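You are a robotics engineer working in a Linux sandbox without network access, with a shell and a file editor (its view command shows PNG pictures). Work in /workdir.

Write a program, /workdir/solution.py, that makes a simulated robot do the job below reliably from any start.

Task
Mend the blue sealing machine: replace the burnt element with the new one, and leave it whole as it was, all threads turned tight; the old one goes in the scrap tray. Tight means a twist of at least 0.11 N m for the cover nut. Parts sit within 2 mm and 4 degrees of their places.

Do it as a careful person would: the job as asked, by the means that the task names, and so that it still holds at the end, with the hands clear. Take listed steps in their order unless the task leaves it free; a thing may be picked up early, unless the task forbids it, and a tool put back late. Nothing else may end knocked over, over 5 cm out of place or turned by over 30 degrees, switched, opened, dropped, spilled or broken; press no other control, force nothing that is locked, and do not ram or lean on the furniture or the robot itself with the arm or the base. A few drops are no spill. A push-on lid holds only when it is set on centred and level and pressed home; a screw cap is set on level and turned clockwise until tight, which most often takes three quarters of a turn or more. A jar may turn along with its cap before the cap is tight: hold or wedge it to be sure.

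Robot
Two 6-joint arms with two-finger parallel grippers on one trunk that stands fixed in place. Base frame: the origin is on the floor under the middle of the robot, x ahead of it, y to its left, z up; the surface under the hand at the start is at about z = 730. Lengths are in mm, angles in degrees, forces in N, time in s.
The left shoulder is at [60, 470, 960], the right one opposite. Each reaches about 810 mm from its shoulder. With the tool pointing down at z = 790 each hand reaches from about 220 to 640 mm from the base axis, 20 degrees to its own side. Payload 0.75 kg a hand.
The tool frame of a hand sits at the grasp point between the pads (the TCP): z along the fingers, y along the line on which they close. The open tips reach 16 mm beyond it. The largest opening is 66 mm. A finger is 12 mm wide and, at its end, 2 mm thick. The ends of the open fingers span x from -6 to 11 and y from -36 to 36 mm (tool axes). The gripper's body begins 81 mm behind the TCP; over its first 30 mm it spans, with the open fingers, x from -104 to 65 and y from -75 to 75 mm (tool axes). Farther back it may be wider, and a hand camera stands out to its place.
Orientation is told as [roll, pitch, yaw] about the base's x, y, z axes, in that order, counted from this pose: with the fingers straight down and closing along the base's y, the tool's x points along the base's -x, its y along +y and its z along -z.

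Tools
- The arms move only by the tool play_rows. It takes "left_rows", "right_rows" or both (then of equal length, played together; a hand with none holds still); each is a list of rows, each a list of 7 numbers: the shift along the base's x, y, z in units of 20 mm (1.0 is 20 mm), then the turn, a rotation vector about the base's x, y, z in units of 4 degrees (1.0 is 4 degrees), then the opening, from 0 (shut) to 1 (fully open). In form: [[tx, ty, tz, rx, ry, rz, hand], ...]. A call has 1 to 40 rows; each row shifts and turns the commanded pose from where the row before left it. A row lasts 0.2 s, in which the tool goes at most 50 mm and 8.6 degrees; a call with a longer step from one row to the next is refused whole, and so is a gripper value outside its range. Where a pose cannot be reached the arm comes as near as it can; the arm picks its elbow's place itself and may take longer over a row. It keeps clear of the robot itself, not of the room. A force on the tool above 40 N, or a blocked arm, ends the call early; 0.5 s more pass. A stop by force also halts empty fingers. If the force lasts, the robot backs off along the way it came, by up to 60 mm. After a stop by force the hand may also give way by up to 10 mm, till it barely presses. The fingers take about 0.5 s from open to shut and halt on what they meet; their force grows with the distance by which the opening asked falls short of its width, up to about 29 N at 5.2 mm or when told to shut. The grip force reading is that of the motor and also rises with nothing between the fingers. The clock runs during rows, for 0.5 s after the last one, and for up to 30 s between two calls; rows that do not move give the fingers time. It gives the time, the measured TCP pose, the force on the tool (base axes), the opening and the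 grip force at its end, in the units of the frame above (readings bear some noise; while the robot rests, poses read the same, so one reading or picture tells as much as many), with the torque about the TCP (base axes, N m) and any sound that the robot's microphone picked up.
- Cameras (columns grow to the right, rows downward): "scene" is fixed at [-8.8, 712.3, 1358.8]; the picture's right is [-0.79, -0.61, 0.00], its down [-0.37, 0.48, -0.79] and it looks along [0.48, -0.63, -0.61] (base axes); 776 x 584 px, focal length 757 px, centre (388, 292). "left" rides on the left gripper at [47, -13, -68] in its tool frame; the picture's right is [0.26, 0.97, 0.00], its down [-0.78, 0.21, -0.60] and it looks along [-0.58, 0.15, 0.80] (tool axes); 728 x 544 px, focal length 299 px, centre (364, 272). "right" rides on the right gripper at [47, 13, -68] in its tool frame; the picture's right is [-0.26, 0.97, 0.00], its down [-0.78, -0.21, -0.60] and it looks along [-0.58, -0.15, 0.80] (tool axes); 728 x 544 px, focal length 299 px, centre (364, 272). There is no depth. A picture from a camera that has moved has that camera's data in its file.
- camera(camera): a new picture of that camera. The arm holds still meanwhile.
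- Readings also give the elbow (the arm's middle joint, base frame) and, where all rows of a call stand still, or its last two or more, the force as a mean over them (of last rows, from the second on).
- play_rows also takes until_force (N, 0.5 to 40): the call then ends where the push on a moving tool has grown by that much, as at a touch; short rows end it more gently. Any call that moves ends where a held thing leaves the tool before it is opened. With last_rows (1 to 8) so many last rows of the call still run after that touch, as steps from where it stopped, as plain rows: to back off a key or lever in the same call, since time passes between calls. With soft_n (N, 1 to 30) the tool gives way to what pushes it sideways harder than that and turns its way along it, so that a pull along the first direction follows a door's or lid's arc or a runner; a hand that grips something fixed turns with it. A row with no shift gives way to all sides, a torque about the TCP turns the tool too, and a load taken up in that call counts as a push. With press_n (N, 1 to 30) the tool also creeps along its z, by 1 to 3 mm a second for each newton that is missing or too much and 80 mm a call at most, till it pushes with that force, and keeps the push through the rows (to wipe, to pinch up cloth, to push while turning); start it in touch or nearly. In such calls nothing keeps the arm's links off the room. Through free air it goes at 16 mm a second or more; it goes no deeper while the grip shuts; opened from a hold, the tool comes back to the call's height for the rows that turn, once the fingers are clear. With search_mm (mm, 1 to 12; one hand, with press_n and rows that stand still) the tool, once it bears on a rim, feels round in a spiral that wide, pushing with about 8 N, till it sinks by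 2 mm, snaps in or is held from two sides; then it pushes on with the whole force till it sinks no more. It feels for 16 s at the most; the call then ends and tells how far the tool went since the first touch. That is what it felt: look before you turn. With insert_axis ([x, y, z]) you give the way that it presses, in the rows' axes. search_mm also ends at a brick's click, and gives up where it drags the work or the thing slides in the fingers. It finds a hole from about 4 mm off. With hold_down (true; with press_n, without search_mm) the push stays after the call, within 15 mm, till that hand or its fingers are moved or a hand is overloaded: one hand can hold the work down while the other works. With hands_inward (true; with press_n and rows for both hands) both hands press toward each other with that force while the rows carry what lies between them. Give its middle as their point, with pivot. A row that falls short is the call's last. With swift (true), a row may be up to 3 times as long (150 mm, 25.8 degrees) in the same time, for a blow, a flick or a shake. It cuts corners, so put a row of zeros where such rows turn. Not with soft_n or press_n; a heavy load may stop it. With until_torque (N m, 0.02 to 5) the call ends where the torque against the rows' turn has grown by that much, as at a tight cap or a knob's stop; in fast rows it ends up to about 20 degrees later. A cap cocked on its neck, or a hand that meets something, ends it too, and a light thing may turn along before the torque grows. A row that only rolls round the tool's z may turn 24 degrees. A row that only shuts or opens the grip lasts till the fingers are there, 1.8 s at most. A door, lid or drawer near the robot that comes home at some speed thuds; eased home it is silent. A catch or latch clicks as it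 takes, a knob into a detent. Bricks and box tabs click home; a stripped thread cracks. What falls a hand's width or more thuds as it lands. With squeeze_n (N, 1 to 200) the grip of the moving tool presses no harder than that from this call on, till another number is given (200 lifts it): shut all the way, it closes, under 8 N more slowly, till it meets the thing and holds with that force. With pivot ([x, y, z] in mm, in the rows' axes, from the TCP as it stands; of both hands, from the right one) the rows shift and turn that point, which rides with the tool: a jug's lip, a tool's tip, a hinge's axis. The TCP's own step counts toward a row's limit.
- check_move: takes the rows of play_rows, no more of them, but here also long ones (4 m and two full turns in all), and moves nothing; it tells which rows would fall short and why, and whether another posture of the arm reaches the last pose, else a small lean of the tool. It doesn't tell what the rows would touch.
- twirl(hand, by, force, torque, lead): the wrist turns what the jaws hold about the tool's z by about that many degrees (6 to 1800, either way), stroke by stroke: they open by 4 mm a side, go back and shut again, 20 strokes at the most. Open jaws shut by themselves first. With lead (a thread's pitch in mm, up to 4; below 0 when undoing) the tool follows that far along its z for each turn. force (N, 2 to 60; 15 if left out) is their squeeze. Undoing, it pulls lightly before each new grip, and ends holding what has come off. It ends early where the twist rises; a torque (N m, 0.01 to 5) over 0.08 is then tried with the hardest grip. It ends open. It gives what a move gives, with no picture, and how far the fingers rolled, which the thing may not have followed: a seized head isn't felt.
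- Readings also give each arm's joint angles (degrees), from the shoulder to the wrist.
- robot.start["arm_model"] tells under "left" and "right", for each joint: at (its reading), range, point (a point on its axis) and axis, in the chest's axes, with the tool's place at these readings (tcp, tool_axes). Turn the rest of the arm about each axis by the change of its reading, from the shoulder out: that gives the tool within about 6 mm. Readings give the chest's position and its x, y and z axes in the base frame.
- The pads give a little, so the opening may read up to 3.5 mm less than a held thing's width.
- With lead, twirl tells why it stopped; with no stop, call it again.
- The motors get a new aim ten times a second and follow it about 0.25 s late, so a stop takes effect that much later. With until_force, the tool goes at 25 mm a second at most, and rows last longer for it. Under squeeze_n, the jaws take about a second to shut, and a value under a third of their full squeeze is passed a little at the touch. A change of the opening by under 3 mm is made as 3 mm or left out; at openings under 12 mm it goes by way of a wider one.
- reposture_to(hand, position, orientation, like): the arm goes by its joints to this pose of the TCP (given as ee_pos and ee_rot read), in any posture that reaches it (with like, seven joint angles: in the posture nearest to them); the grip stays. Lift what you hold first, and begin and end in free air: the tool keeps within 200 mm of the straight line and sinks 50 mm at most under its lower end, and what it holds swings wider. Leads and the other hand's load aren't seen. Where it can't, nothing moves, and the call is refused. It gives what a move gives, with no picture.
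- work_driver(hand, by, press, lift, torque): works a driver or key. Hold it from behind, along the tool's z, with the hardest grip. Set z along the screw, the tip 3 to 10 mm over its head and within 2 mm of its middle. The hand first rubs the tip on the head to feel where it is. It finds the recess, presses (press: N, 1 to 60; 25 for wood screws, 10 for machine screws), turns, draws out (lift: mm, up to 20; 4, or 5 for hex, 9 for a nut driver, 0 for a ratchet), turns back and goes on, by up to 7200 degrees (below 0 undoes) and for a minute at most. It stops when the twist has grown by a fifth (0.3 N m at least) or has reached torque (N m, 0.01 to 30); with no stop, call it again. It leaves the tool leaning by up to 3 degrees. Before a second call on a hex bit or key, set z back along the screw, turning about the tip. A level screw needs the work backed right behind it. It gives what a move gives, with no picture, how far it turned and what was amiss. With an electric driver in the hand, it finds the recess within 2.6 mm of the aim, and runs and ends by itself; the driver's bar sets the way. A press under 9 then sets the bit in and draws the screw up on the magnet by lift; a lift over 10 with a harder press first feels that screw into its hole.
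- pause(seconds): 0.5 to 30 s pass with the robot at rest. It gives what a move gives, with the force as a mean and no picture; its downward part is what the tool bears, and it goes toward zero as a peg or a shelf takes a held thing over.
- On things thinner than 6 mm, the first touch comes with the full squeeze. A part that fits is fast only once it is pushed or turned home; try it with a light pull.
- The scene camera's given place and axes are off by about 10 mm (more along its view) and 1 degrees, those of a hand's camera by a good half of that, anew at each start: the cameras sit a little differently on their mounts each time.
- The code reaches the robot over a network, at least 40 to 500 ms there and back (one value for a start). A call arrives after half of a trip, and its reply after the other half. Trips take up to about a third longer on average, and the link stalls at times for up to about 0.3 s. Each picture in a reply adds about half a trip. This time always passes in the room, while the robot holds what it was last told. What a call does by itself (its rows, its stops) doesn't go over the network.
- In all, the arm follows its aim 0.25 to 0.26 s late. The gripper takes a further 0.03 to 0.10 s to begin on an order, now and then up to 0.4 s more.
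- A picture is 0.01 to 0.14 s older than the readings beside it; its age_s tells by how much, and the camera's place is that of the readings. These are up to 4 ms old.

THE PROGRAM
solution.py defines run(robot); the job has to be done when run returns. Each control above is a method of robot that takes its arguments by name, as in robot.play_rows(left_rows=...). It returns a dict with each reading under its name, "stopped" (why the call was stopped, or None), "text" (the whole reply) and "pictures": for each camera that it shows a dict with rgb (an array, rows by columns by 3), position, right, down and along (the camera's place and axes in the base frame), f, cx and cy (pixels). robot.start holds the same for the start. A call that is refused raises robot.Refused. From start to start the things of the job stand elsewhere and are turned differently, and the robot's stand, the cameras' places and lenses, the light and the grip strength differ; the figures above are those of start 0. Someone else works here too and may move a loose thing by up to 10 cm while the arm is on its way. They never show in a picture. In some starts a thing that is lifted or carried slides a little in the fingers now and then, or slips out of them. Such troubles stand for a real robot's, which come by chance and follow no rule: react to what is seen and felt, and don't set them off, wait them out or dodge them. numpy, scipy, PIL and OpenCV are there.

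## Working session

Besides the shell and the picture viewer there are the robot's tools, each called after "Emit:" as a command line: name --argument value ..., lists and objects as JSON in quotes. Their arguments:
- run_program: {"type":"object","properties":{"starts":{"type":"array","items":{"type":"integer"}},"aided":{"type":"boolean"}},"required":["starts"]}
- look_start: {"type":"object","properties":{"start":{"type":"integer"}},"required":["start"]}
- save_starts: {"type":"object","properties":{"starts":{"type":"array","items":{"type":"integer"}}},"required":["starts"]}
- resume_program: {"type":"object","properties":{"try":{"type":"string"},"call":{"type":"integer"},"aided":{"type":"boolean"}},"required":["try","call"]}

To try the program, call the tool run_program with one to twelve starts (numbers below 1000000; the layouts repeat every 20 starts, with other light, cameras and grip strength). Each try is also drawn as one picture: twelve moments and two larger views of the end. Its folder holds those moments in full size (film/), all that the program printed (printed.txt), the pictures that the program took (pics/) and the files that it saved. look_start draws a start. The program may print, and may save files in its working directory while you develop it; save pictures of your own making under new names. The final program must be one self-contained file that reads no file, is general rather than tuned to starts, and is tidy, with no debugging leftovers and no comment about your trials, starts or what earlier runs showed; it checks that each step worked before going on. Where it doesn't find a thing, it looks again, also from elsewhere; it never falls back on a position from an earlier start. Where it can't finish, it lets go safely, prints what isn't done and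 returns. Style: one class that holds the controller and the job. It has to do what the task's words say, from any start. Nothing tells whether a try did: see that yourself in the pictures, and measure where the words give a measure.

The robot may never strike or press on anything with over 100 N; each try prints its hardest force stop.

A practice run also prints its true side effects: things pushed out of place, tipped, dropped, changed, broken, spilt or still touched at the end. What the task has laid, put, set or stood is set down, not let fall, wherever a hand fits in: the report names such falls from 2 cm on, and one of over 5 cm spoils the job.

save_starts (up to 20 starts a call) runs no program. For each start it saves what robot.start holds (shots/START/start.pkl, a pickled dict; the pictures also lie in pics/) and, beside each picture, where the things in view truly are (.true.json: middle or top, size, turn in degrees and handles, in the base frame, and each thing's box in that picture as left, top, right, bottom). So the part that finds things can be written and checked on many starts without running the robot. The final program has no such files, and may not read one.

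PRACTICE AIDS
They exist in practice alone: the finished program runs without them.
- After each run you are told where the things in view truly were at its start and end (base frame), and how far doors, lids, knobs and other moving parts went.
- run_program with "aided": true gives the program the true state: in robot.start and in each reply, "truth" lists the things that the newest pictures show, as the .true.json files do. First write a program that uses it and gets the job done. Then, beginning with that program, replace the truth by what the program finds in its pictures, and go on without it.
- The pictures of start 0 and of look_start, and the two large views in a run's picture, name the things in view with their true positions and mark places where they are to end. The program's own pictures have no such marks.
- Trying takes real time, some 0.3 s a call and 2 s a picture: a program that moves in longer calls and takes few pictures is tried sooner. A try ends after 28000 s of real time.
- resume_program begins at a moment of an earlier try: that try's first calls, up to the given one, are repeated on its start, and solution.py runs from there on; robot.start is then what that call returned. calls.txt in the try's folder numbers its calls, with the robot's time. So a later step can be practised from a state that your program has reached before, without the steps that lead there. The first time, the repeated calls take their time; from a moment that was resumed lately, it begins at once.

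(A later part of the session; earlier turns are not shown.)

Emit:
run_program --starts '[430,501,504,507,508,509,510,514,515,516,518,519]'

```text
start 430: the program ran to its end; ended at 1659 s after 761 calls; force stops 0; side effects: none; picture: runs/076_start430/film.png
truly, at the start (base frame, mm): new element middle [315.0, -50.0, 756.0], turned -90.0 degrees; non-stick cover middle [430.0, -160.0, 803.0], turned -90.0 degrees; terminal cap middle [430.0, -72.0, 815.0], turned -90.0 degrees; terminal cap middle [430.0, -248.0, 815.0], turned -90.0 degrees; cover nut middle [402.0, -118.0, 807.0], turned -90.0 degrees; cover nut middle [458.0, -202.0, 807.0], turned -90.0 degrees; burnt element middle [430.0, -160.0, 805.0], turned -90.0 degrees; scrap tray top [310.0, -330.0, 744.0], turned -90.0 degrees; sealing machine arm middle [430.0, -412.0, 843.0], turned to 178.0 degrees (shut 0.0, open 178.0); blue sealing machine middle [426.0, -160.0, 794.0], turned -90.0 degrees; scrap tray middle [310.0, -330.0, 751.0], turned -90.0 degrees; sealer repair work board middle [355.0, -180.0, 742.0], turned -90.0 degrees; sealer repair leaflet middle [695.0, -189.0, 863.0], turned -98.0 degrees
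truly, at the end (base frame, mm): new element middle [430.0, -160.0, 805.0], turned -90.0 degrees; non-stick cover middle [428.0, -161.0, 803.0], turned -90.0 degrees; terminal cap middle [429.0, -73.0, 815.0], turned -89.0 degrees; terminal cap middle [430.0, -249.0, 815.0], turned -64.0 degrees; cover nut middle [401.0, -119.0, 807.0], turned 123.0 degrees; cover nut middle [458.0, -202.0, 807.0], turned 75.0 degrees; burnt element middle [312.0, -329.0, 746.0], turned -90.0 degrees; scrap tray top [309.0, -330.0, 744.0], turned -90.0 degrees; blue sealing machine middle [425.0, -161.0, 794.0], turned -90.0 degrees; sealer repair work board middle [355.0, -180.0, 742.0], turned -90.0 degrees; sealing machine arm middle [431.0, -413.0, 843.0], turned to 178.0 degrees (shut 0.0, open 178.0); scrap tray middle [309.0, -330.0, 751.0], turned -90.0 degrees; kitchen scale tare button middle [514.0, 445.0, 779.0], slid to -0.0 (shut 0.0, open 2.0); sealer repair leaflet middle [695.0, -189.0, 863.0], turned -98.0 degrees; marker pen middle [510.0, 630.0, 769.0], turned -172.0 degrees; kitchen scale middle [600.0, 500.0, 769.0], turned -90.0 degrees
truly, parts that move: sealing machine arm turns from 0 (shut) to 178 (open) degrees: 178 at the start, 178 to 178 on the way, 178 at the end; kitchen scale tare button slides from 0 (shut) to 2 (open) mm: -0 at the start, -0 to -0 on the way, -0 at the end
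The sealer is mended.

start 501: the program ran to its end; ended at 1422 s after 741 calls; force stops 0; side effects: none; picture: runs/076_start501/film.png
truly, at the start (base frame, mm): new element middle [265.0, 350.0, 756.0], turned -90.0 degrees; non-stick cover middle [380.0, 240.0, 803.0], turned -90.0 degrees; terminal cap middle [380.0, 328.0, 815.0], turned -90.0 degrees; terminal cap middle [380.0, 152.0, 815.0], turned -90.0 degrees; cover nut middle [352.0, 282.0, 807.0], turned -90.0 degrees; cover nut middle [408.0, 198.0, 807.0], turned -90.0 degrees; burnt element middle [380.0, 240.0, 805.0], turned -90.0 degrees; scrap tray top [260.0, 70.0, 744.0], turned -90.0 degrees; sealing machine arm middle [380.0, -12.0, 843.0], turned to 178.0 degrees (shut 0.0, open 178.0); scrap tray middle [260.0, 70.0, 751.0], turned -90.0 degrees; sealer repair work board middle [305.0, 220.0, 742.0], turned -90.0 degrees; blue sealing machine middle [376.0, 240.0, 794.0], turned -90.0 degrees; sealer repair leaflet middle [628.0, 285.0, 863.0], turned -96.0 degrees
truly, at the end (base frame, mm): new element middle [378.0, 242.0, 805.0], turned -90.0 degrees; non-stick cover middle [378.0, 242.0, 803.0], turned -89.0 degrees; terminal cap middle [378.0, 329.0, 815.0], turned -89.0 degrees; terminal cap middle [379.0, 153.0, 815.0], turned -89.0 degrees; cover nut middle [350.0, 283.0, 807.0], turned 100.0 degrees; cover nut middle [407.0, 200.0, 807.0], turned 120.0 degrees; burnt element middle [264.0, 68.0, 746.0], turned -90.0 degrees; scrap tray top [260.0, 70.0, 744.0], turned -90.0 degrees; blue sealing machine middle [374.0, 241.0, 794.0], turned -89.0 degrees; sealer repair work board middle [305.0, 220.0, 742.0], turned -90.0 degrees; sealing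 machine arm middle [381.0, -11.0, 843.0], turned to 178.0 degrees (shut 0.0, open 178.0); scrap tray middle [260.0, 70.0, 751.0], turned -90.0 degrees; sealer repair leaflet middle [628.0, 285.0, 863.0], turned -96.0 degrees
truly, parts that move: sealing machine arm turns from 0 (shut) to 178 (open) degrees: 178 at the start, 178 to 178 on the way, 178 at the end; kitchen scale tare button slides from 0 (shut) to 2 (open) mm: -0 at the start, -0 to -0 on the way, -0 at the end
mishap t=503 call 264 park cover a move was stopped in row 17 (left hand): the held thing left the tool; the commanded pose
The sealer is mended.

start 504: the program ran to its end; ended at 1346 s after 699 calls; force stops 0; side effects: none; picture: runs/076_start504/film.png
truly, at the start (base frame, mm): new element middle [265.0, 250.0, 756.0], turned -90.0 degrees; non-stick cover middle [380.0, 140.0, 803.0], turned -90.0 degrees; terminal cap middle [380.0, 228.0, 815.0], turned -90.0 degrees; terminal cap middle [380.0, 52.0, 815.0], turned -90.0 degrees; cover nut middle [352.0, 182.0, 807.0], turned -90.0 degrees; cover nut middle [408.0, 98.0, 807.0], turned -90.0 degrees; burnt element middle [380.0, 140.0, 805.0], turned -90.0 degrees; scrap tray top [260.0, -30.0, 744.0], turned -90.0 degrees; sealing machine arm middle [380.0, -113.0, 843.0], turned to 178.0 degrees (shut 0.0, open 178.0); scrap tray middle [260.0, -30.0, 751.0], turned -90.0 degrees; blue sealing machine middle [376.0, 140.0, 794.0], turned -90.0 degrees; sealer repair work board middle [305.0, 120.0, 742.0], turned -90.0 degrees; sealer repair leaflet middle [615.0, 116.0, 863.0], turned -92.0 degrees; kitchen scale tare button middle [464.0, 745.0, 779.0], slid to -0.0 (shut 0.0, open 2.0)
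truly, at the end (base frame, mm): new element middle [379.0, 141.0, 805.0], turned -90.0 degrees; non-stick cover middle [379.0, 142.0, 803.0], turned -90.0 degrees; terminal cap middle [379.0, 229.0, 815.0], turned -90.0 degrees; terminal cap middle [380.0, 53.0, 815.0], turned -89.0 degrees; cover nut middle [351.0, 183.0, 807.0], turned 114.0 degrees; cover nut middle [408.0, 99.0, 807.0], turned 100.0 degrees; burnt element middle [263.0, -32.0, 746.0], turned -90.0 degrees; scrap tray top [260.0, -30.0, 744.0], turned -90.0 degrees; blue sealing machine middle [375.0, 141.0, 794.0], turned -90.0 degrees; sealer repair work board middle [305.0, 120.0, 742.0], turned -90.0 degrees; sealing machine arm middle [380.0, -112.0, 843.0], turned to 178.0 degrees (shut 0.0, open 178.0); sealer repair leaflet middle [615.0, 116.0, 863.0], turned -92.0 degrees; scrap tray middle [260.0, -30.0, 751.0], turned -90.0 degrees
truly, parts that move: sealing machine arm turns from 0 (shut) to 178 (open) degrees: 178 at the start, 178 to 178 on the way, 178 at the end; kitchen scale tare button slides from 0 (shut) to 2 (open) mm: -0 at the start, -0 to -0 on the way, -0 at the end
The sealer is mended.

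start 507: the program ran to its end; ended at 1389 s after 729 calls; force stops 0; side effects: none; picture: runs/076_start507/film.png
truly, at the start (base frame, mm): new element middle [315.0, -50.0, 756.0], turned -90.0 degrees; non-stick cover middle [430.0, -160.0, 803.0], turned -90.0 degrees; terminal cap middle [430.0, -72.0, 815.0], turned -90.0 degrees; terminal cap middle [430.0, -248.0, 815.0], turned -90.0 degrees; cover nut middle [402.0, -118.0, 807.0], turned -90.0 degrees; cover nut middle [458.0, -202.0, 807.0], turned -90.0 degrees; burnt element middle [430.0, -160.0, 805.0], turned -90.0 degrees; scrap tray top [310.0, -330.0, 744.0], turned -90.0 degrees; sealing machine arm middle [430.0, -413.0, 843.0], turned to 178.0 degrees (shut 0.0, open 178.0); blue sealing machine middle [425.0, -160.0, 794.0], turned -90.0 degrees; sealer repair work board middle [355.0, -180.0, 742.0], turned -90.0 degrees; scrap tray middle [310.0, -330.0, 751.0], turned -90.0 degrees; sealer repair leaflet middle [673.0, -128.0, 863.0], turned -95.0 degrees
truly, at the end (base frame, mm): new element middle [428.0, -161.0, 805.0], turned -89.0 degrees; non-stick cover middle [428.0, -162.0, 803.0], turned -89.0 degrees; terminal cap middle [426.0, -73.0, 815.0], turned -89.0 degrees; terminal cap middle [429.0, -249.0, 815.0], turned -89.0 degrees; cover nut middle [399.0, -119.0, 807.0], turned 110.0 degrees; cover nut middle [456.0, -202.0, 807.0], turned 100.0 degrees; burnt element middle [310.0, -330.0, 746.0], turned -89.0 degrees; scrap tray top [310.0, -330.0, 744.0], turned -90.0 degrees; blue sealing machine middle [423.0, -161.0, 794.0], turned -89.0 degrees; sealer repair work board middle [355.0, -180.0, 742.0], turned -90.0 degrees; sealing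 machine arm middle [432.0, -413.0, 843.0], turned to 178.0 degrees (shut 0.0, open 178.0); scrap tray middle [310.0, -330.0, 751.0], turned -90.0 degrees; sealer repair leaflet middle [673.0, -128.0, 863.0], turned -95.0 degrees; kitchen scale middle [600.0, 500.0, 769.0], turned -90.0 degrees
truly, parts that move: sealing machine arm turns from 0 (shut) to 178 (open) degrees: 178 at the start, 178 to 178 on the way, 178 at the end; kitchen scale tare button slides from 0 (shut) to 2 (open) mm: -0 at the start, -0 to -0 on the way, -0 at the end
mishap t=837 call 448 fit cover the cover is not where it was
The sealer is mended.

start 508: the program ran to its end; ended at 683 s after 291 calls; force stops 0; side effects: none; picture: runs/076_start508/film.png
truly, at the start (base frame, mm): new element middle [315.0, -50.0, 756.0], turned -90.0 degrees; non-stick cover middle [430.0, -160.0, 803.0], turned -90.0 degrees; terminal cap middle [430.0, -72.0, 815.0], turned -90.0 degrees; terminal cap middle [430.0, -248.0, 815.0], turned -90.0 degrees; cover nut middle [402.0, -118.0, 807.0], turned -90.0 degrees; cover nut middle [458.0, -202.0, 807.0], turned -90.0 degrees; burnt element middle [430.0, -160.0, 805.0], turned -90.0 degrees; scrap tray top [310.0, -330.0, 744.0], turned -90.0 degrees; sealing machine arm middle [430.0, -412.0, 843.0], turned to 178.0 degrees (shut 0.0, open 178.0); scrap tray middle [310.0, -330.0, 751.0], turned -90.0 degrees; blue sealing machine middle [426.0, -160.0, 794.0], turned -90.0 degrees; sealer repair work board middle [355.0, -180.0, 742.0], turned -90.0 degrees; sealer repair leaflet middle [691.0, -180.0, 863.0], turned -99.0 degrees
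truly, at the end (base frame, mm): new element middle [315.0, -50.0, 756.0], turned -90.0 degrees; non-stick cover middle [350.0, -157.0, 762.0], turned -89.0 degrees; terminal cap middle [430.0, -248.0, 815.0], turned -90.0 degrees; cover nut middle [273.0, -117.0, 748.0], turned 150.0 degrees; cover nut middle [276.0, -166.0, 748.0], turned 139.0 degrees; burnt element middle [429.0, -160.0, 805.0], turned -90.0 degrees; scrap tray top [310.0, -330.0, 744.0], turned -90.0 degrees; blue sealing machine middle [425.0, -160.0, 794.0], turned -90.0 degrees; sealer repair work board middle [355.0, -180.0, 742.0], turned -90.0 degrees; scrap tray middle [310.0, -330.0, 751.0], turned -90.0 degrees; sealing machine arm middle [431.0, -413.0, 843.0], turned to 178.0 degrees (shut 0.0, open 178.0); kitchen scale tare button middle [514.0, 445.0, 779.0], slid to -0.0 (shut 0.0, open 2.0); sealer repair leaflet middle [691.0, -180.0, 863.0], turned -99.0 degrees; marker pen middle [510.0, 630.0, 769.0], turned -172.0 degrees; kitchen scale middle [600.0, 500.0, 769.0], turned -90.0 degrees
truly, parts that move: sealing machine arm turns from 0 (shut) to 178 (open) degrees: 178 at the start, 178 to 178 on the way, 178 at the end; kitchen scale tare button slides from 0 (shut) to 2 (open) mm: -0 at the start, -0 to -0 on the way, -0 at the end
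mishap t=620 call 261 park cover a move was stopped in row 11 (right hand): the held thing left the tool; the commanded pos
mishap t=652 call 273 park cover the hand has no room at the cover
mishap t=659 call 277 park cover the hand has no room at the cover
mishap t=666 call 281 park cover the hand has no room at the cover
mishap t=672 call 285 park cover the hand has no room at the cover
mishap t=679 call 289 park cover the hand has no room at the cover
Stopped because the hand has no room at the cover. Not done: park cover; park cap 1; park cap 2; scrap old element; fit new element; fit cap 1; fit cap 2; fit cover; tighten nut 1; tighten nut 2; inspect sealer

start 509: the program ran to its end; ended at 1615 s after 721 calls; force stops 0; side effects: none; picture: runs/076_start509/film.png
truly, at the start (base frame, mm): new element middle [265.0, 300.0, 756.0], turned -90.0 degrees; non-stick cover middle [380.0, 190.0, 803.0], turned -90.0 degrees; terminal cap middle [380.0, 278.0, 815.0], turned -90.0 degrees; terminal cap middle [380.0, 102.0, 815.0], turned -90.0 degrees; cover nut middle [352.0, 232.0, 807.0], turned -90.0 degrees; cover nut middle [408.0, 148.0, 807.0], turned -90.0 degrees; burnt element middle [380.0, 190.0, 805.0], turned -90.0 degrees; scrap tray top [260.0, 20.0, 744.0], turned -90.0 degrees; sealing machine arm middle [380.0, -63.0, 843.0], turned to 178.0 degrees (shut 0.0, open 178.0); scrap tray middle [260.0, 20.0, 751.0], turned -90.0 degrees; blue sealing machine middle [376.0, 190.0, 794.0], turned -90.0 degrees; sealer repair work board middle [305.0, 170.0, 742.0], turned -90.0 degrees; sealer repair leaflet middle [613.0, 214.0, 863.0], turned -92.0 degrees
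truly, at the end (base frame, mm): new element middle [379.0, 192.0, 805.0], turned -90.0 degrees; non-stick cover middle [378.0, 193.0, 803.0], turned -90.0 degrees; terminal cap middle [378.0, 280.0, 815.0], turned -90.0 degrees; terminal cap middle [379.0, 104.0, 815.0], turned -76.0 degrees; cover nut middle [351.0, 234.0, 807.0], turned 122.0 degrees; cover nut middle [407.0, 150.0, 807.0], turned 70.0 degrees; burnt element middle [261.0, 19.0, 746.0], turned -90.0 degrees; scrap tray top [260.0, 20.0, 744.0], turned -90.0 degrees; blue sealing machine middle [374.0, 192.0, 794.0], turned -90.0 degrees; sealer repair work board middle [305.0, 170.0, 742.0], turned -90.0 degrees; sealing machine arm middle [380.0, -61.0, 843.0], turned to 178.0 degrees (shut 0.0, open 178.0); sealer repair leaflet middle [613.0, 214.0, 863.0], turned -92.0 degrees; scrap tray middle [260.0, 20.0, 751.0], turned -90.0 degrees
truly, parts that move: sealing machine arm turns from 0 (shut) to 178 (open) degrees: 178 at the start, 178 to 178 on the way, 178 at the end; kitchen scale tare button slides from 0 (shut) to 2 (open) mm: -0 at the start, -0 to -0 on the way, -0 at the end
The sealer is mended.

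start 510: the program ran to its end; ended at 1523 s after 762 calls; force stops 0; side effects: none; picture: runs/076_start510/film.png
truly, at the start (base frame, mm): new element middle [315.0, -50.0, 756.0], turned -90.0 degrees; non-stick cover middle [430.0, -160.0, 803.0], turned -90.0 degrees; terminal cap middle [430.0, -72.0, 815.0], turned -90.0 degrees; terminal cap middle [430.0, -248.0, 815.0], turned -90.0 degrees; cover nut middle [402.0, -118.0, 807.0], turned -90.0 degrees; cover nut middle [458.0, -202.0, 807.0], turned -90.0 degrees; burnt element middle [430.0, -160.0, 805.0], turned -90.0 degrees; scrap tray top [310.0, -330.0, 744.0], turned -90.0 degrees; sealing machine arm middle [430.0, -413.0, 843.0], turned to 178.0 degrees (shut 0.0, open 178.0); blue sealing machine middle [425.0, -160.0, 794.0], turned -90.0 degrees; sealer repair work board middle [355.0, -180.0, 742.0], turned -90.0 degrees; scrap tray middle [310.0, -330.0, 751.0], turned -90.0 degrees; sealer repair leaflet middle [695.0, -189.0, 863.0], turned -98.0 degrees
truly, at the end (base frame, mm): new element middle [427.0, -161.0, 805.0], turned -88.0 degrees; non-stick cover middle [427.0, -161.0, 803.0], turned -89.0 degrees; terminal cap middle [424.0, -73.0, 815.0], turned -89.0 degrees; terminal cap middle [429.0, -249.0, 815.0], turned -89.0 degrees; cover nut middle [398.0, -120.0, 807.0], turned 121.0 degrees; cover nut middle [456.0, -202.0, 807.0], turned 103.0 degrees; burnt element middle [313.0, -330.0, 746.0], turned -90.0 degrees; scrap tray top [310.0, -330.0, 744.0], turned -90.0 degrees; blue sealing machine middle [422.0, -161.0, 794.0], turned -88.0 degrees; sealer repair work board middle [355.0, -180.0, 742.0], turned -90.0 degrees; sealing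 machine arm middle [434.0, -414.0, 843.0], turned to 178.0 degrees (shut 0.0, open 178.0); scrap tray middle [310.0, -330.0, 751.0], turned -90.0 degrees; kitchen scale tare button middle [514.0, 445.0, 779.0], slid to -0.0 (shut 0.0, open 2.0); sealer repair leaflet middle [695.0, -189.0, 863.0], turned -98.0 degrees; marker pen middle [510.0, 630.0, 769.0], turned -172.0 degrees; kitchen scale middle [600.0, 500.0, 769.0], turned -90.0 degrees
truly, parts that move: sealing machine arm turns from 0 (shut) to 178 (open) degrees: 178 at the start, 178 to 178 on the way, 178 at the end; kitchen scale tare button slides from 0 (shut) to 2 (open) mm: -0 at the start, -0 to -0 on the way, -0 at the end
mishap t=941 call 472 tighten nut 1 the nut 1 is not where it was
The sealer is mended.

start 514: the program ran to its end; ended at 1484 s after 738 calls; force stops 0; side effects: none; picture: runs/076_start514/film.png
truly, at the start (base frame, mm): new element middle [265.0, 300.0, 756.0], turned -90.0 degrees; non-stick cover middle [380.0, 190.0, 803.0], turned -90.0 degrees; terminal cap middle [380.0, 278.0, 815.0], turned -90.0 degrees; terminal cap middle [380.0, 102.0, 815.0], turned -90.0 degrees; cover nut middle [352.0, 232.0, 807.0], turned -90.0 degrees; cover nut middle [408.0, 148.0, 807.0], turned -90.0 degrees; burnt element middle [380.0, 190.0, 805.0], turned -90.0 degrees; scrap tray top [260.0, 20.0, 744.0], turned -90.0 degrees; sealing machine arm middle [380.0, -63.0, 843.0], turned to 178.0 degrees (shut 0.0, open 178.0); scrap tray middle [260.0, 20.0, 751.0], turned -90.0 degrees; blue sealing machine middle [376.0, 190.0, 794.0], turned -90.0 degrees; sealer repair work board middle [305.0, 170.0, 742.0], turned -90.0 degrees;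 sealer repair leaflet middle [600.0, 150.0, 863.0], turned -90.0 degrees
truly, at the end (base frame, mm): new element middle [378.0, 192.0, 805.0], turned -89.0 degrees; non-stick cover middle [377.0, 192.0, 803.0], turned -89.0 degrees; terminal cap middle [376.0, 280.0, 815.0], turned -115.0 degrees; terminal cap middle [379.0, 104.0, 815.0], turned -64.0 degrees; cover nut middle [349.0, 233.0, 807.0], turned 121.0 degrees; cover nut middle [407.0, 150.0, 807.0], turned 127.0 degrees; burnt element middle [258.0, 20.0, 746.0], turned -90.0 degrees; scrap tray top [260.0, 20.0, 744.0], turned -90.0 degrees; blue sealing machine middle [373.0, 192.0, 794.0], turned -89.0 degrees; sealer repair work board middle [305.0, 170.0, 742.0], turned -90.0 degrees; sealing machine arm middle [382.0, -61.0, 843.0], turned to 178.0 degrees (shut 0.0, open 178.0); sealer repair leaflet middle [600.0, 150.0, 863.0], turned -90.0 degrees; scrap tray middle [260.0, 20.0, 751.0], turned -90.0 degrees
truly, parts that move: sealing machine arm turns from 0 (shut) to 178 (open) degrees: 178 at the start, 178 to 178 on the way, 178 at the end; kitchen scale tare button slides from 0 (shut) to 2 (open) mm: -0 at the start, -0 to -0 on the way, -0 at the end
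mishap t=764 call 381 fit cap 1 the cap 1 is not where it was
The sealer is mended.

start 515: the program ran to its end; ended at 1533 s after 749 calls; force stops 0; side effects: none; picture: runs/076_start515/film.png
truly, at the start (base frame, mm): new element middle [265.0, 300.0, 756.0], turned -90.0 degrees; non-stick cover middle [380.0, 190.0, 803.0], turned -90.0 degrees; terminal cap middle [380.0, 278.0, 815.0], turned -90.0 degrees; terminal cap middle [380.0, 102.0, 815.0], turned -90.0 degrees; cover nut middle [352.0, 232.0, 807.0], turned -90.0 degrees; cover nut middle [408.0, 148.0, 807.0], turned -90.0 degrees; burnt element middle [380.0, 190.0, 805.0], turned -90.0 degrees; scrap tray top [260.0, 20.0, 744.0], turned -90.0 degrees; blue sealing machine middle [376.0, 190.0, 794.0], turned -90.0 degrees; sealer repair leaflet middle [630.0, 228.0, 863.0], turned -99.0 degrees; sealer repair work board middle [305.0, 170.0, 742.0], turned -90.0 degrees; sealing machine arm middle [380.0, -62.0, 843.0], turned to 178.0 degrees (shut 0.0, open 178.0)
truly, at the end (base frame, mm): new element middle [378.0, 193.0, 805.0], turned -89.0 degrees; non-stick cover middle [378.0, 193.0, 803.0], turned -89.0 degrees; terminal cap middle [377.0, 280.0, 815.0], turned -89.0 degrees; terminal cap middle [379.0, 104.0, 815.0], turned -88.0 degrees; cover nut middle [349.0, 234.0, 807.0], turned 122.0 degrees; cover nut middle [406.0, 151.0, 807.0], turned 80.0 degrees; burnt element middle [261.0, 18.0, 746.0], turned -90.0 degrees; scrap tray top [260.0, 20.0, 744.0], turned -90.0 degrees; blue sealing machine middle [373.0, 192.0, 794.0], turned -89.0 degrees; sealer repair work board middle [305.0, 170.0, 742.0], turned -90.0 degrees; sealing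 machine arm middle [381.0, -60.0, 843.0], turned to 178.0 degrees (shut 0.0, open 178.0); scrap tray middle [260.0, 20.0, 751.0], turned -90.0 degrees; sealer repair leaflet middle [630.0, 228.0, 863.0], turned -99.0 degrees
truly, parts that move: sealing machine arm turns from 0 (shut) to 178 (open) degrees: 178 at the start, 178 to 178 on the way, 178 at the end; kitchen scale tare button slides from 0 (shut) to 2 (open) mm: -0 at the start, -0 to -0 on the way, -0 at the end
mishap t=118 call 44 locate tray the tray was not found
mishap t=189 call 70 locate tray the tray was not found
The sealer is mended.

start 516: the program ran to its end; ended at 1285 s after 702 calls; force stops 0; side effects: none; picture: runs/076_start516/film.png
truly, at the start (base frame, mm): new element middle [265.0, 300.0, 756.0], turned -90.0 degrees; non-stick cover middle [380.0, 190.0, 803.0], turned -90.0 degrees; terminal cap middle [380.0, 278.0, 815.0], turned -90.0 degrees; terminal cap middle [380.0, 102.0, 815.0], turned -90.0 degrees; cover nut middle [352.0, 232.0, 807.0], turned -90.0 degrees; cover nut middle [408.0, 148.0, 807.0], turned -90.0 degrees; burnt element middle [380.0, 190.0, 805.0], turned -90.0 degrees; scrap tray top [260.0, 20.0, 744.0], turned -90.0 degrees; sealing machine arm middle [380.0, -63.0, 843.0], turned to 178.0 degrees (shut 0.0, open 178.0); scrap tray middle [260.0, 20.0, 751.0], turned -90.0 degrees; blue sealing machine middle [376.0, 190.0, 794.0], turned -90.0 degrees; sealer repair work board middle [305.0, 170.0, 742.0], turned -90.0 degrees; sealer repair leaflet middle [623.0, 157.0, 863.0], turned -91.0 degrees
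truly, at the end (base frame, mm): new element middle [378.0, 192.0, 805.0], turned -89.0 degrees; non-stick cover middle [378.0, 193.0, 803.0], turned -89.0 degrees; terminal cap middle [377.0, 280.0, 815.0], turned -89.0 degrees; terminal cap middle [379.0, 104.0, 815.0], turned -89.0 degrees; cover nut middle [350.0, 234.0, 807.0], turned 109.0 degrees; cover nut middle [407.0, 151.0, 807.0], turned 107.0 degrees; burnt element middle [263.0, 20.0, 746.0], turned -90.0 degrees; scrap tray top [259.0, 20.0, 744.0], turned -90.0 degrees; blue sealing machine middle [374.0, 192.0, 794.0], turned -89.0 degrees; sealer repair work board middle [305.0, 170.0, 742.0], turned -90.0 degrees; sealing machine arm middle [381.0, -60.0, 843.0], turned to 178.0 degrees (shut 0.0, open 178.0); scrap tray middle [259.0, 20.0, 751.0], turned -90.0 degrees; sealer repair leaflet middle [623.0, 157.0, 863.0], turned -91.0 degrees
truly, parts that move: sealing machine arm turns from 0 (shut) to 178 (open) degrees: 178 at the start, 178 to 178 on the way, 178 at the end; kitchen scale tare button slides from 0 (shut) to 2 (open) mm: -0 at the start, -0 to -0 on the way, -0 at the end
The sealer is mended.

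start 518: the program ran to its end; ended at 1410 s after 726 calls; force stops 0; side effects: none; picture: runs/076_start518/film.png
truly, at the start (base frame, mm): new element middle [315.0, -50.0, 756.0], turned -90.0 degrees; non-stick cover middle [430.0, -160.0, 803.0], turned -90.0 degrees; terminal cap middle [430.0, -72.0, 815.0], turned -90.0 degrees; terminal cap middle [430.0, -248.0, 815.0], turned -90.0 degrees; cover nut middle [402.0, -118.0, 807.0], turned -90.0 degrees; cover nut middle [458.0, -202.0, 807.0], turned -90.0 degrees; burnt element middle [430.0, -160.0, 805.0], turned -90.0 degrees; scrap tray top [310.0, -330.0, 744.0], turned -90.0 degrees; sealing machine arm middle [430.0, -412.0, 843.0], turned to 178.0 degrees (shut 0.0, open 178.0); scrap tray middle [310.0, -330.0, 751.0], turned -90.0 degrees; blue sealing machine middle [426.0, -160.0, 794.0], turned -90.0 degrees; sealer repair work board middle [355.0, -180.0, 742.0], turned -90.0 degrees; sealer repair leaflet middle [675.0, -179.0, 863.0], turned -83.0 degrees
truly, at the end (base frame, mm): new element middle [428.0, -161.0, 805.0], turned -89.0 degrees; non-stick cover middle [427.0, -162.0, 803.0], turned -89.0 degrees; terminal cap middle [427.0, -73.0, 815.0], turned -90.0 degrees; terminal cap middle [429.0, -249.0, 815.0], turned -90.0 degrees; cover nut middle [399.0, -119.0, 807.0], turned 106.0 degrees; cover nut middle [457.0, -203.0, 807.0], turned 102.0 degrees; burnt element middle [313.0, -329.0, 746.0], turned -90.0 degrees; scrap tray top [310.0, -330.0, 744.0], turned -90.0 degrees; blue sealing machine middle [424.0, -161.0, 794.0], turned -89.0 degrees; sealer repair work board middle [355.0, -180.0, 742.0], turned -90.0 degrees; sealing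 machine arm middle [432.0, -413.0, 843.0], turned to 178.0 degrees (shut 0.0, open 178.0); scrap tray middle [310.0, -330.0, 751.0], turned -90.0 degrees; sealer repair leaflet middle [675.0, -179.0, 863.0], turned -83.0 degrees; marker pen middle [510.0, 630.0, 769.0], turned -172.0 degrees; kitchen scale middle [600.0, 500.0, 769.0], turned -90.0 degrees
truly, parts that move: sealing machine arm turns from 0 (shut) to 178 (open) degrees: 178 at the start, 178 to 178 on the way, 178 at the end; kitchen scale tare button slides from 0 (shut) to 2 (open) mm: -0 at the start, -0 to -0 on the way, -0 at the end
The sealer is mended.

start 519: the program ran to its end; ended at 1287 s after 698 calls; force stops 0; side effects: none; picture: runs/076_start519/film.png
truly, at the start (base frame, mm): new element middle [315.0, -50.0, 756.0], turned -90.0 degrees; non-stick cover middle [430.0, -160.0, 803.0], turned -90.0 degrees; terminal cap middle [430.0, -72.0, 815.0], turned -90.0 degrees; terminal cap middle [430.0, -248.0, 815.0], turned -90.0 degrees; cover nut middle [402.0, -118.0, 807.0], turned -90.0 degrees; cover nut middle [458.0, -202.0, 807.0], turned -90.0 degrees; burnt element middle [430.0, -160.0, 805.0], turned -90.0 degrees; scrap tray top [310.0, -330.0, 744.0], turned -90.0 degrees; blue sealing machine middle [426.0, -160.0, 794.0], turned -90.0 degrees; sealing machine arm middle [430.0, -412.0, 843.0], turned to 178.0 degrees (shut 0.0, open 178.0); sealer repair work board middle [355.0, -180.0, 742.0], turned -90.0 degrees; scrap tray middle [310.0, -330.0, 751.0], turned -90.0 degrees; sealer repair leaflet middle [680.0, -131.0, 863.0], turned -95.0 degrees
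truly, at the end (base frame, mm): new element middle [428.0, -161.0, 805.0], turned -90.0 degrees; non-stick cover middle [428.0, -160.0, 803.0], turned -90.0 degrees; terminal cap middle [428.0, -72.0, 815.0], turned -88.0 degrees; terminal cap middle [429.0, -248.0, 815.0], turned -89.0 degrees; cover nut middle [400.0, -119.0, 807.0], turned 115.0 degrees; cover nut middle [457.0, -202.0, 807.0], turned 112.0 degrees; burnt element middle [310.0, -328.0, 746.0], turned -90.0 degrees; scrap tray top [310.0, -330.0, 744.0], turned -90.0 degrees; blue sealing machine middle [424.0, -160.0, 794.0], turned -90.0 degrees; sealer repair work board middle [355.0, -180.0, 742.0], turned -90.0 degrees; sealing machine arm middle [431.0, -413.0, 843.0], turned to 178.0 degrees (shut 0.0, open 178.0); scrap tray middle [310.0, -330.0, 751.0], turned -90.0 degrees; sealer repair leaflet middle [680.0, -131.0, 863.0], turned -95.0 degrees; kitchen scale middle [600.0, 500.0, 769.0], turned -90.0 degrees
truly, parts that move: sealing machine arm turns from 0 (shut) to 178 (open) degrees: 178 at the start, 178 to 178 on the way, 178 at the end; kitchen scale tare button slides from 0 (shut) to 2 (open) mm: -0 at the start, -0 to -0 on the way, -0 at the end
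The sealer is mended.
```

```bash
cd /workdir; awk '/checkpoint park_nut2/{f=1} f' runs/076_start508/log.txt | cut -c1-200 | sed -E 's/ t=[0-9.]+//; s/ +/ /g; s/ M=\[[^]]*\]//; s/ lag.*//' | head -70; echo; grep -vE "^      \." runs/076_start515/log.txt | sed -n 10,60p | cut -c1-160
```

```text
== checkpoint park_nut2 245 575.2
 . [246] p=[-150.09 -4.85 146.43] yaw=0.3 tilt=[0.51 0.41] F=[1.0, 1.7, -3.8] w=31.9 g=0.0
 . [247] p=[-101.38 -329.99 219.55] yaw=0.2 tilt=[0.15 0.18] F=[-5.5, 1.4, -2.8] w=66.0 g=0.1
look 55 [248] board:0.00/0[0. 0. 0.] sealer:0.00/0[0. 0. 0.] cover:0.00/0[1. 1. 0.]
 . [249] p=[ 10.98 -1.49 142.04] yaw=0.2 tilt=[-0.04 -0.38] F=[-8.2, -6.0, 0.3] w=66.0 g=0.1
look 56 [250] board:0.99/330[ 0.26 -0.01 -0.04] sealer:0.99/330[ 0.43 0.04 -0.01] cover:1.00/125[-0.03 -0.27 -0.07]
 . [251] p=[ -0.74 1.26 102.57] yaw=-90.2 tilt=[-0.53 0.04] F=[1.0, 1.0, 3.1] w=33.8 g=0.1
look 57 [252] board:0.82/152[ 0.47 0.05 -0.11] sealer:0.82/152[ 0.47 0.01 -0.14] cover:0.73/96[ 0.27 -0.13 -0.04]
 . [253] p=[-1.11 -0.67 88.87] yaw=-89.9 tilt=[-0.12 -0.28] F=[0.7, 0.2, 2.9] w=33.8 g=0.1
 . [254] p=[-0.69 -0.41 90.63] yaw=-90.3 tilt=[-0.41 -0.18] F=[-3.6, -1.7, -2.4] w=33.8 g=0.1
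look 58 [255] board:0.83/151[-0.16 0.03 -0.05] sealer:0.83/151[-0.72 -0.92 0.11] cover:0.72/92[ 0.13 0.09 -0. ]
 . [256] p=[ 0.68 -1.05 76.04] yaw=-90.0 tilt=[ 0.12 -0.03] F=[0.7, 1.3, 2.2] w=33.8 g=0.1
 . [257] p=[ 0.31 -0.88 77.6 ] yaw=-90.2 tilt=[-0.17 -0.13] F=[-1.0, -0.9, -3.2] w=33.8 g=0.0
look 59 [258] board:0.81/156[ 0.03 0.02 -0.1 ] sealer:0.81/156[ 0.01 -0.29 0.02] cover:0.69/93[ 0.12 0.06 -0.01]
 . [259] p=[ 0.47 0.6 78.31] yaw=-90.2 tilt=[-0.13 0.08] F=[2.3, 1.5, 0.5] w=21.4 g=23.8
 . [260] p=[-0.9 -0.94 91.09] yaw=-90.3 tilt=[-0.3 -0.25] F=[2.2, 1.0, -5.2] w=21.4 g=23.8
 [261] stopped in row 11 (right hand): the held thing left the tool; the commanded pose is now the measured one
 . [261] p=[-104.96 0.81 148.79] yaw=-90.7 tilt=[0.02 0.48] F=[0.8, 0.5, -0.6] w=0.0 g=19.1
== MISHAP park ('cover',) RuntimeError('a move was stopped in row 11 (right hand): the held thing left the tool; the commanded pose is now the measured one') move <- travel <- put <- park <- wrapped
 truth 
== checkpoint mishap1 261 619.9
 . [262] p=[-104.96 0.81 148.79] yaw=-90.7 tilt=[0.02 0.48] F=[0.1, 0.7, 0.0] w=0.0 g=18.2
 . [263] p=[-104.77 0.92 148.79] yaw=-90.7 tilt=[0.12 0.58] F=[1.4, 0.4, 0.1] w=8.1 g=0.1
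 . [264] p=[-104.77 0.92 148.79] yaw=-90.7 tilt=[0.12 0.58] F=[1.3, 0.8, -0.1] w=8.1 g=0.1
 . [265] p=[-95.47 -0.01 142.63] yaw=0.4 tilt=[ 0.12 -0.47] F=[-4.7, -4.2, 1.1] w=66.0 g=0.0
spot 60 [267] cover in board of 2 0.54 [-76.93 -4.79 9.46] yaw 3.2 tilt 0.0
spot 61 [267] cover in board of 4 0.55 [-79.85 -2.38 14.1 ] yaw 4.4 tilt 7.9
 . [268] p=[-95.37 -0.62 217.92] yaw=-0.2 tilt=[-0.36 -0.21] F=[0.6, 0.5, -3.8] w=66.0 g=0.0
spot 62 [269] cover in board of 2 0.58 [-76.94 -0.49 8.14] yaw 2.5 tilt 0.0
spot 63 [269] cover in board of 4 0.74 [-79.68 3.11 10.75] yaw 1.3 tilt 15.5
 . [270] p=[-66.88 5.2 143.56] yaw=0.0 tilt=[ 0.12 -0.37] F=[-0.2, 0.7, 3.5] w=66.0 g=0.1
spot 64 [271] cover in board of 2 0.54 [-79.66 3.46 16.83] yaw 1.5 tilt 0.0
spot 65 [271] cover in board of 4 0.86 [-81.04 2.31 15.83] yaw 1.5 tilt 16.8
look 66 [271] board:0.81/414[ 0.41 -0.05 -0.02] sealer:0.72/148[ 0.18 1.05 -0.03] cover:0.86/266[ 0.11 0.02 -0.45 0.05 -0.07 0.01]
 . [272] p=[-69.68 3.7 141.85] yaw=0.3 tilt=[-0.21 -0.33] F=[7.2, 6.9, -2.5] w=66.0 g=0.0
look 67 [273] board:0.82/411[ 0.44 -0.07 -0.03] sealer:0.70/148[0.59 0.8 0.01] cover:0.88/263[ 0.41 -0.41 0.17 0.12 0.03 0.08]
== MISHAP park ('cover',) RuntimeError('the hand has no room at the cover') approach <- pick <- park <- wrapped
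 truth 
== checkpoint mishap2 273 652.5
 . [274] p=[-69.97 3.56 141.92] yaw=0.3 tilt=[-0.21 -0.31] F=[-1.2, 0.3, -1.4] w=66.0 g=0.1
 . [275] p=[-71.03 2.72 144.68] yaw=0.3 tilt=[-0.59 -0.63] F=[-0.3, 0.6, -4.4] w=66.0 g=0.1
 . [276] p=[-69.57 4.07 146.54] yaw=-0.1 tilt=[0.19 0.12] F=[7.1, 6.4, -2.6] w=66.0 g=0.0
look 68 [277] board:0.84/405[ 0.24 -0.05 -0.03] sealer:0.75/147[0.46 0.92 0.06] cover:0.90/258[-0.09 0.13 -0.1 0.02 -0.02 0.02]
== MISHAP park ('cover',) RuntimeError('the hand has no room at the cover') approach <- pick <- park <- wrapped
 truth 
== checkpoint mishap3 277 659.0
 . [278] p=[-69.95 3.72 146.93] yaw=-0.2 tilt=[ 0.09 -0.01] F=[-0.4, -1.0, -0.7] w=66.0 g=0.0
 . [279] p=[-69.95 3.82 147.03] yaw=-0.2 tilt=[ 0.09 -0.01] F=[0.0, 0.0, -0.8] w=66.0 g=0.1
 . [280] p=[-69.67 3.82 145.53] yaw=-0.1 tilt=[0.08 0.09] F=[0.2, 0.6, 3.2] w=66.0 g=0.0
look 69 [281] board:0.84/407[ 0.32 -0. -0.03] sealer:0.75/148[ 0.47 0.82 -0.02] cover:0.89/259[-0.04 -0.07 0.1 0.1 0.04 -0.03]
== MISHAP park ('cover',) RuntimeError('the hand has no room at the cover') approach <- pick <- park <- wrapped
 truth 
== checkpoint mishap4 281 665.5
 . [282] p=[-70.46 4.13 145.24] yaw=-0.1 tilt=[-0.02 0.04] F=[0.1, 0.2, -1.0] w=66.0 g=0.0
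 . [283] p=[-70.46 4.13 145.34] yaw=-0.1 tilt=[-0.02 0.04] F=[0.4, 0.4, -1.2] w=66.0 g=0.2
 . [284] p=[-69.75 3.54 144.77] yaw=0.1 tilt=[ 0.08 -0.16] F=[-4.2, -4.6, 0.3] w=66.0 g=0.0
look 70 [285] board:0.83/408[ 0.34 0. -0. ] sealer:0.73/148[0.2 0.85 0.03] cover:0.89/260[-0.23 0.1 -0.14 -0.18 -0.1 -0.04]
== MISHAP park ('cover',) RuntimeError('the hand has no room at the cover') approach <- pick <- park <- wrapped
 truth 
== checkpoint mishap5 285 672.2
 . [286] p=[-69.73 3.54 144.71] yaw=0.1 tilt=[ 0.11 -0.16] F=[0.0, 0.2, -1.5] w=66.0 g=0.1
 . [287] p=[-69.73 3.54 144.81] yaw=0.1 tilt=[ 0.11 -0.16] F=[3.8, 4.2, -1.7] w=66.0 g=0.1
 . [288] p=[-70.54 4.12 144.98] yaw=-0.0 tilt=[-0.09 0.03] F=[5.1, 4.4, -2.3] w=66.0 g=0.0
look 71 [289] board:0.83/405[ 0.33 -0.05 -0.03] sealer:0.74/147[0.47 0.8 0.06] cover:0.88/258[ 0.29 -0.14 0.04 0.02 0.03 0.05]
== MISHAP park ('cover',) RuntimeError('the hand has no room at the cover') approach <- pick <- park <- wrapped
 truth 
== checkpoint mishap6 289 678.6
 . [290] p=[-70.68 3.89 145.12] yaw=-0.1 tilt=[-0.12 0.09] F=[3.5, 4.1, -0.6] w=66.0 g=0.1
 . [291] p=[-70.78 3.68 145.11] yaw=-0.1 tilt=[-0.22 0.08] F=[4.6, 3.7, -0.6] w=66.0 g=0.2

look 8 [20] joints:0.91/346[ 0.02  0.05 -0.08 -0.03  0.11  0.02] camera:0.87/440[ 0.01 -0.01  0.02 -0.   -0.    0.  ] board:0.91/346[ 0.04 -0.02  0.18  0.01 -0.
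   truth 
== checkpoint calibrate_arm 20 51.1
spot 9 [22] tray in board of 2 0.54 [-120.07 -170.22    0.  ] yaw 0.2 tilt 0.0
spot 10 [24] tray in board of 2 0.62 [-119.26 -169.67   -0.  ] yaw 0.1 tilt 0.0
spot 11 [26] tray in board of 1 0.00 False
spot 12 [28] tray in board of 2 0.73 [-120.52 -169.6    -0.  ] yaw 0.1 tilt 0.0
spot 13 [30] tray in board of 2 0.61 [-119.12 -169.6    -0.  ] yaw 0.1 tilt 0.0
spot 14 [32] tray in board of 2 0.52 [-119.96 -166.72    0.  ] yaw 0.2 tilt 0.0
spot 15 [34] tray in board of 2 0.59 [-119.51 -169.25   -0.  ] yaw 0.1 tilt 0.0
spot 16 [36] tray in board of 2 0.80 [-119.6 -170.1   -0. ] yaw -0.3 tilt 0.0
spot 17 [38] tray in board of 2 0.62 [-119.45 -169.53   -0.  ] yaw 0.0 tilt 0.0
spot 18 [40] tray in board of 1 0.00 False
spot 19 [42] tray in board of 0 0.00 False
spot 20 [44] tray in board of 0 0.00 False
== MISHAP locate ('tray',) RuntimeError('the tray was not found') locate <- wrapped
   truth 
== checkpoint mishap1 44 117.6
spot 21 [48] tray in board of 2 0.57 [-119.87 -169.23    0.  ] yaw 0.1 tilt 0.0
spot 22 [50] tray in board of 2 0.60 [-119.45 -169.72   -0.  ] yaw 0.0 tilt 0.0
spot 23 [52] tray in board of 1 0.00 False
spot 24 [54] tray in board of 2 0.68 [-120.72 -169.82   -0.  ] yaw 0.1 tilt 0.0
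spot 25 [56] tray in board of 2 0.60 [-119.48 -169.36   -0.  ] yaw 0.0 tilt 0.0
spot 26 [58] tray in board of 2 0.52 [-120.14 -167.21    0.  ] yaw 0.2 tilt 0.0
spot 27 [60] tray in board of 2 0.57 [-119.15 -169.34   -0.  ] yaw 0.0 tilt 0.0
spot 28 [62] tray in board of 2 0.79 [-119.73 -169.94   -0.  ] yaw -0.3 tilt 0.0
spot 29 [64] tray in board of 2 0.60 [-119.51 -169.46   -0.  ] yaw 0.0 tilt 0.0
spot 30 [66] tray in board of 1 0.00 False
spot 31 [68] tray in board of 0 0.00 False
spot 32 [70] tray in board of 0 0.00 False
== MISHAP locate ('tray',) RuntimeError('the tray was not found') locate <- wrapped
   truth 
== checkpoint mishap2 70 189.2
spot 33 [74] tray in board of 2 0.55 [-119.87 -169.47    0.  ] yaw 0.1 tilt 0.0
spot 34 [76] tray in board of 2 0.73 [-119.4  -169.88   -0.  ] yaw 0.0 tilt 0.0
look 35 [76] board:0.93/306[-2.03  0.12 -0.27] sealer:0.86/80[1.88 1.15 0.14] cover:0.90/24[-0.04  0.42 -0.06] tray:0.96/227[ 0.09 -1.45 -0.17  0.04]
   truth 
== checkpoint locate_tray 76 204.6
spot 36 [78] new element in board of 2 0.66 [-110.24  109.34    2.43] yaw 0.2 tilt 0.0
spot 37 [78] new element in board of 2 0.88 [-114.59  109.58   16.64] yaw 0.2 tilt 0.0
spot 38 [78] new element in board of 4 0.88 [-114.44  109.56   16.16] yaw 0.3 tilt 0.4
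spot 39 [80] new element in board of 2 0.79 [-114.1   108.11   12.21] yaw 0.1 tilt 0.0
spot 40 [80] new element in board of 2 0.97 [-114.89  109.97   17.17] yaw 0.1 tilt 0.0
spot 41 [80] new element in board of 4 0.97 [-114.85  109.45   16.93] yaw 0.3 tilt 0.8
look 42 [80] board:0.98/363[-0.29  0.04 -0.17] sealer:0.99/96[ 1.21  0.28 -0.02] cover:1.00/20[-0.06 -0.37  0.01] new element:0.97/267[-0.06  0.03 -1.7  -0.01]
   truth 
== checkpoint survey_newelement 80 217.2
look 43 [82] board:0.97/421[-0.22 -0.01 -0.12] sealer:0.97/421[0.39 0.03 0.  ] cover:1.00/128[-0.16 -0.    0.  ]
look 44 [84] board:0.86/171[0.1  0.09 0.02] sealer:0.86/171[-0.6  -0.21  0.01] cover:1.00/51[ 0.21 -0.06  0.15] nut 1:0.90/73[0.08 0.68]
   rise 0.68 [] []
   wrench 70 False [ 3.07 -0.51 22.4 ]
```

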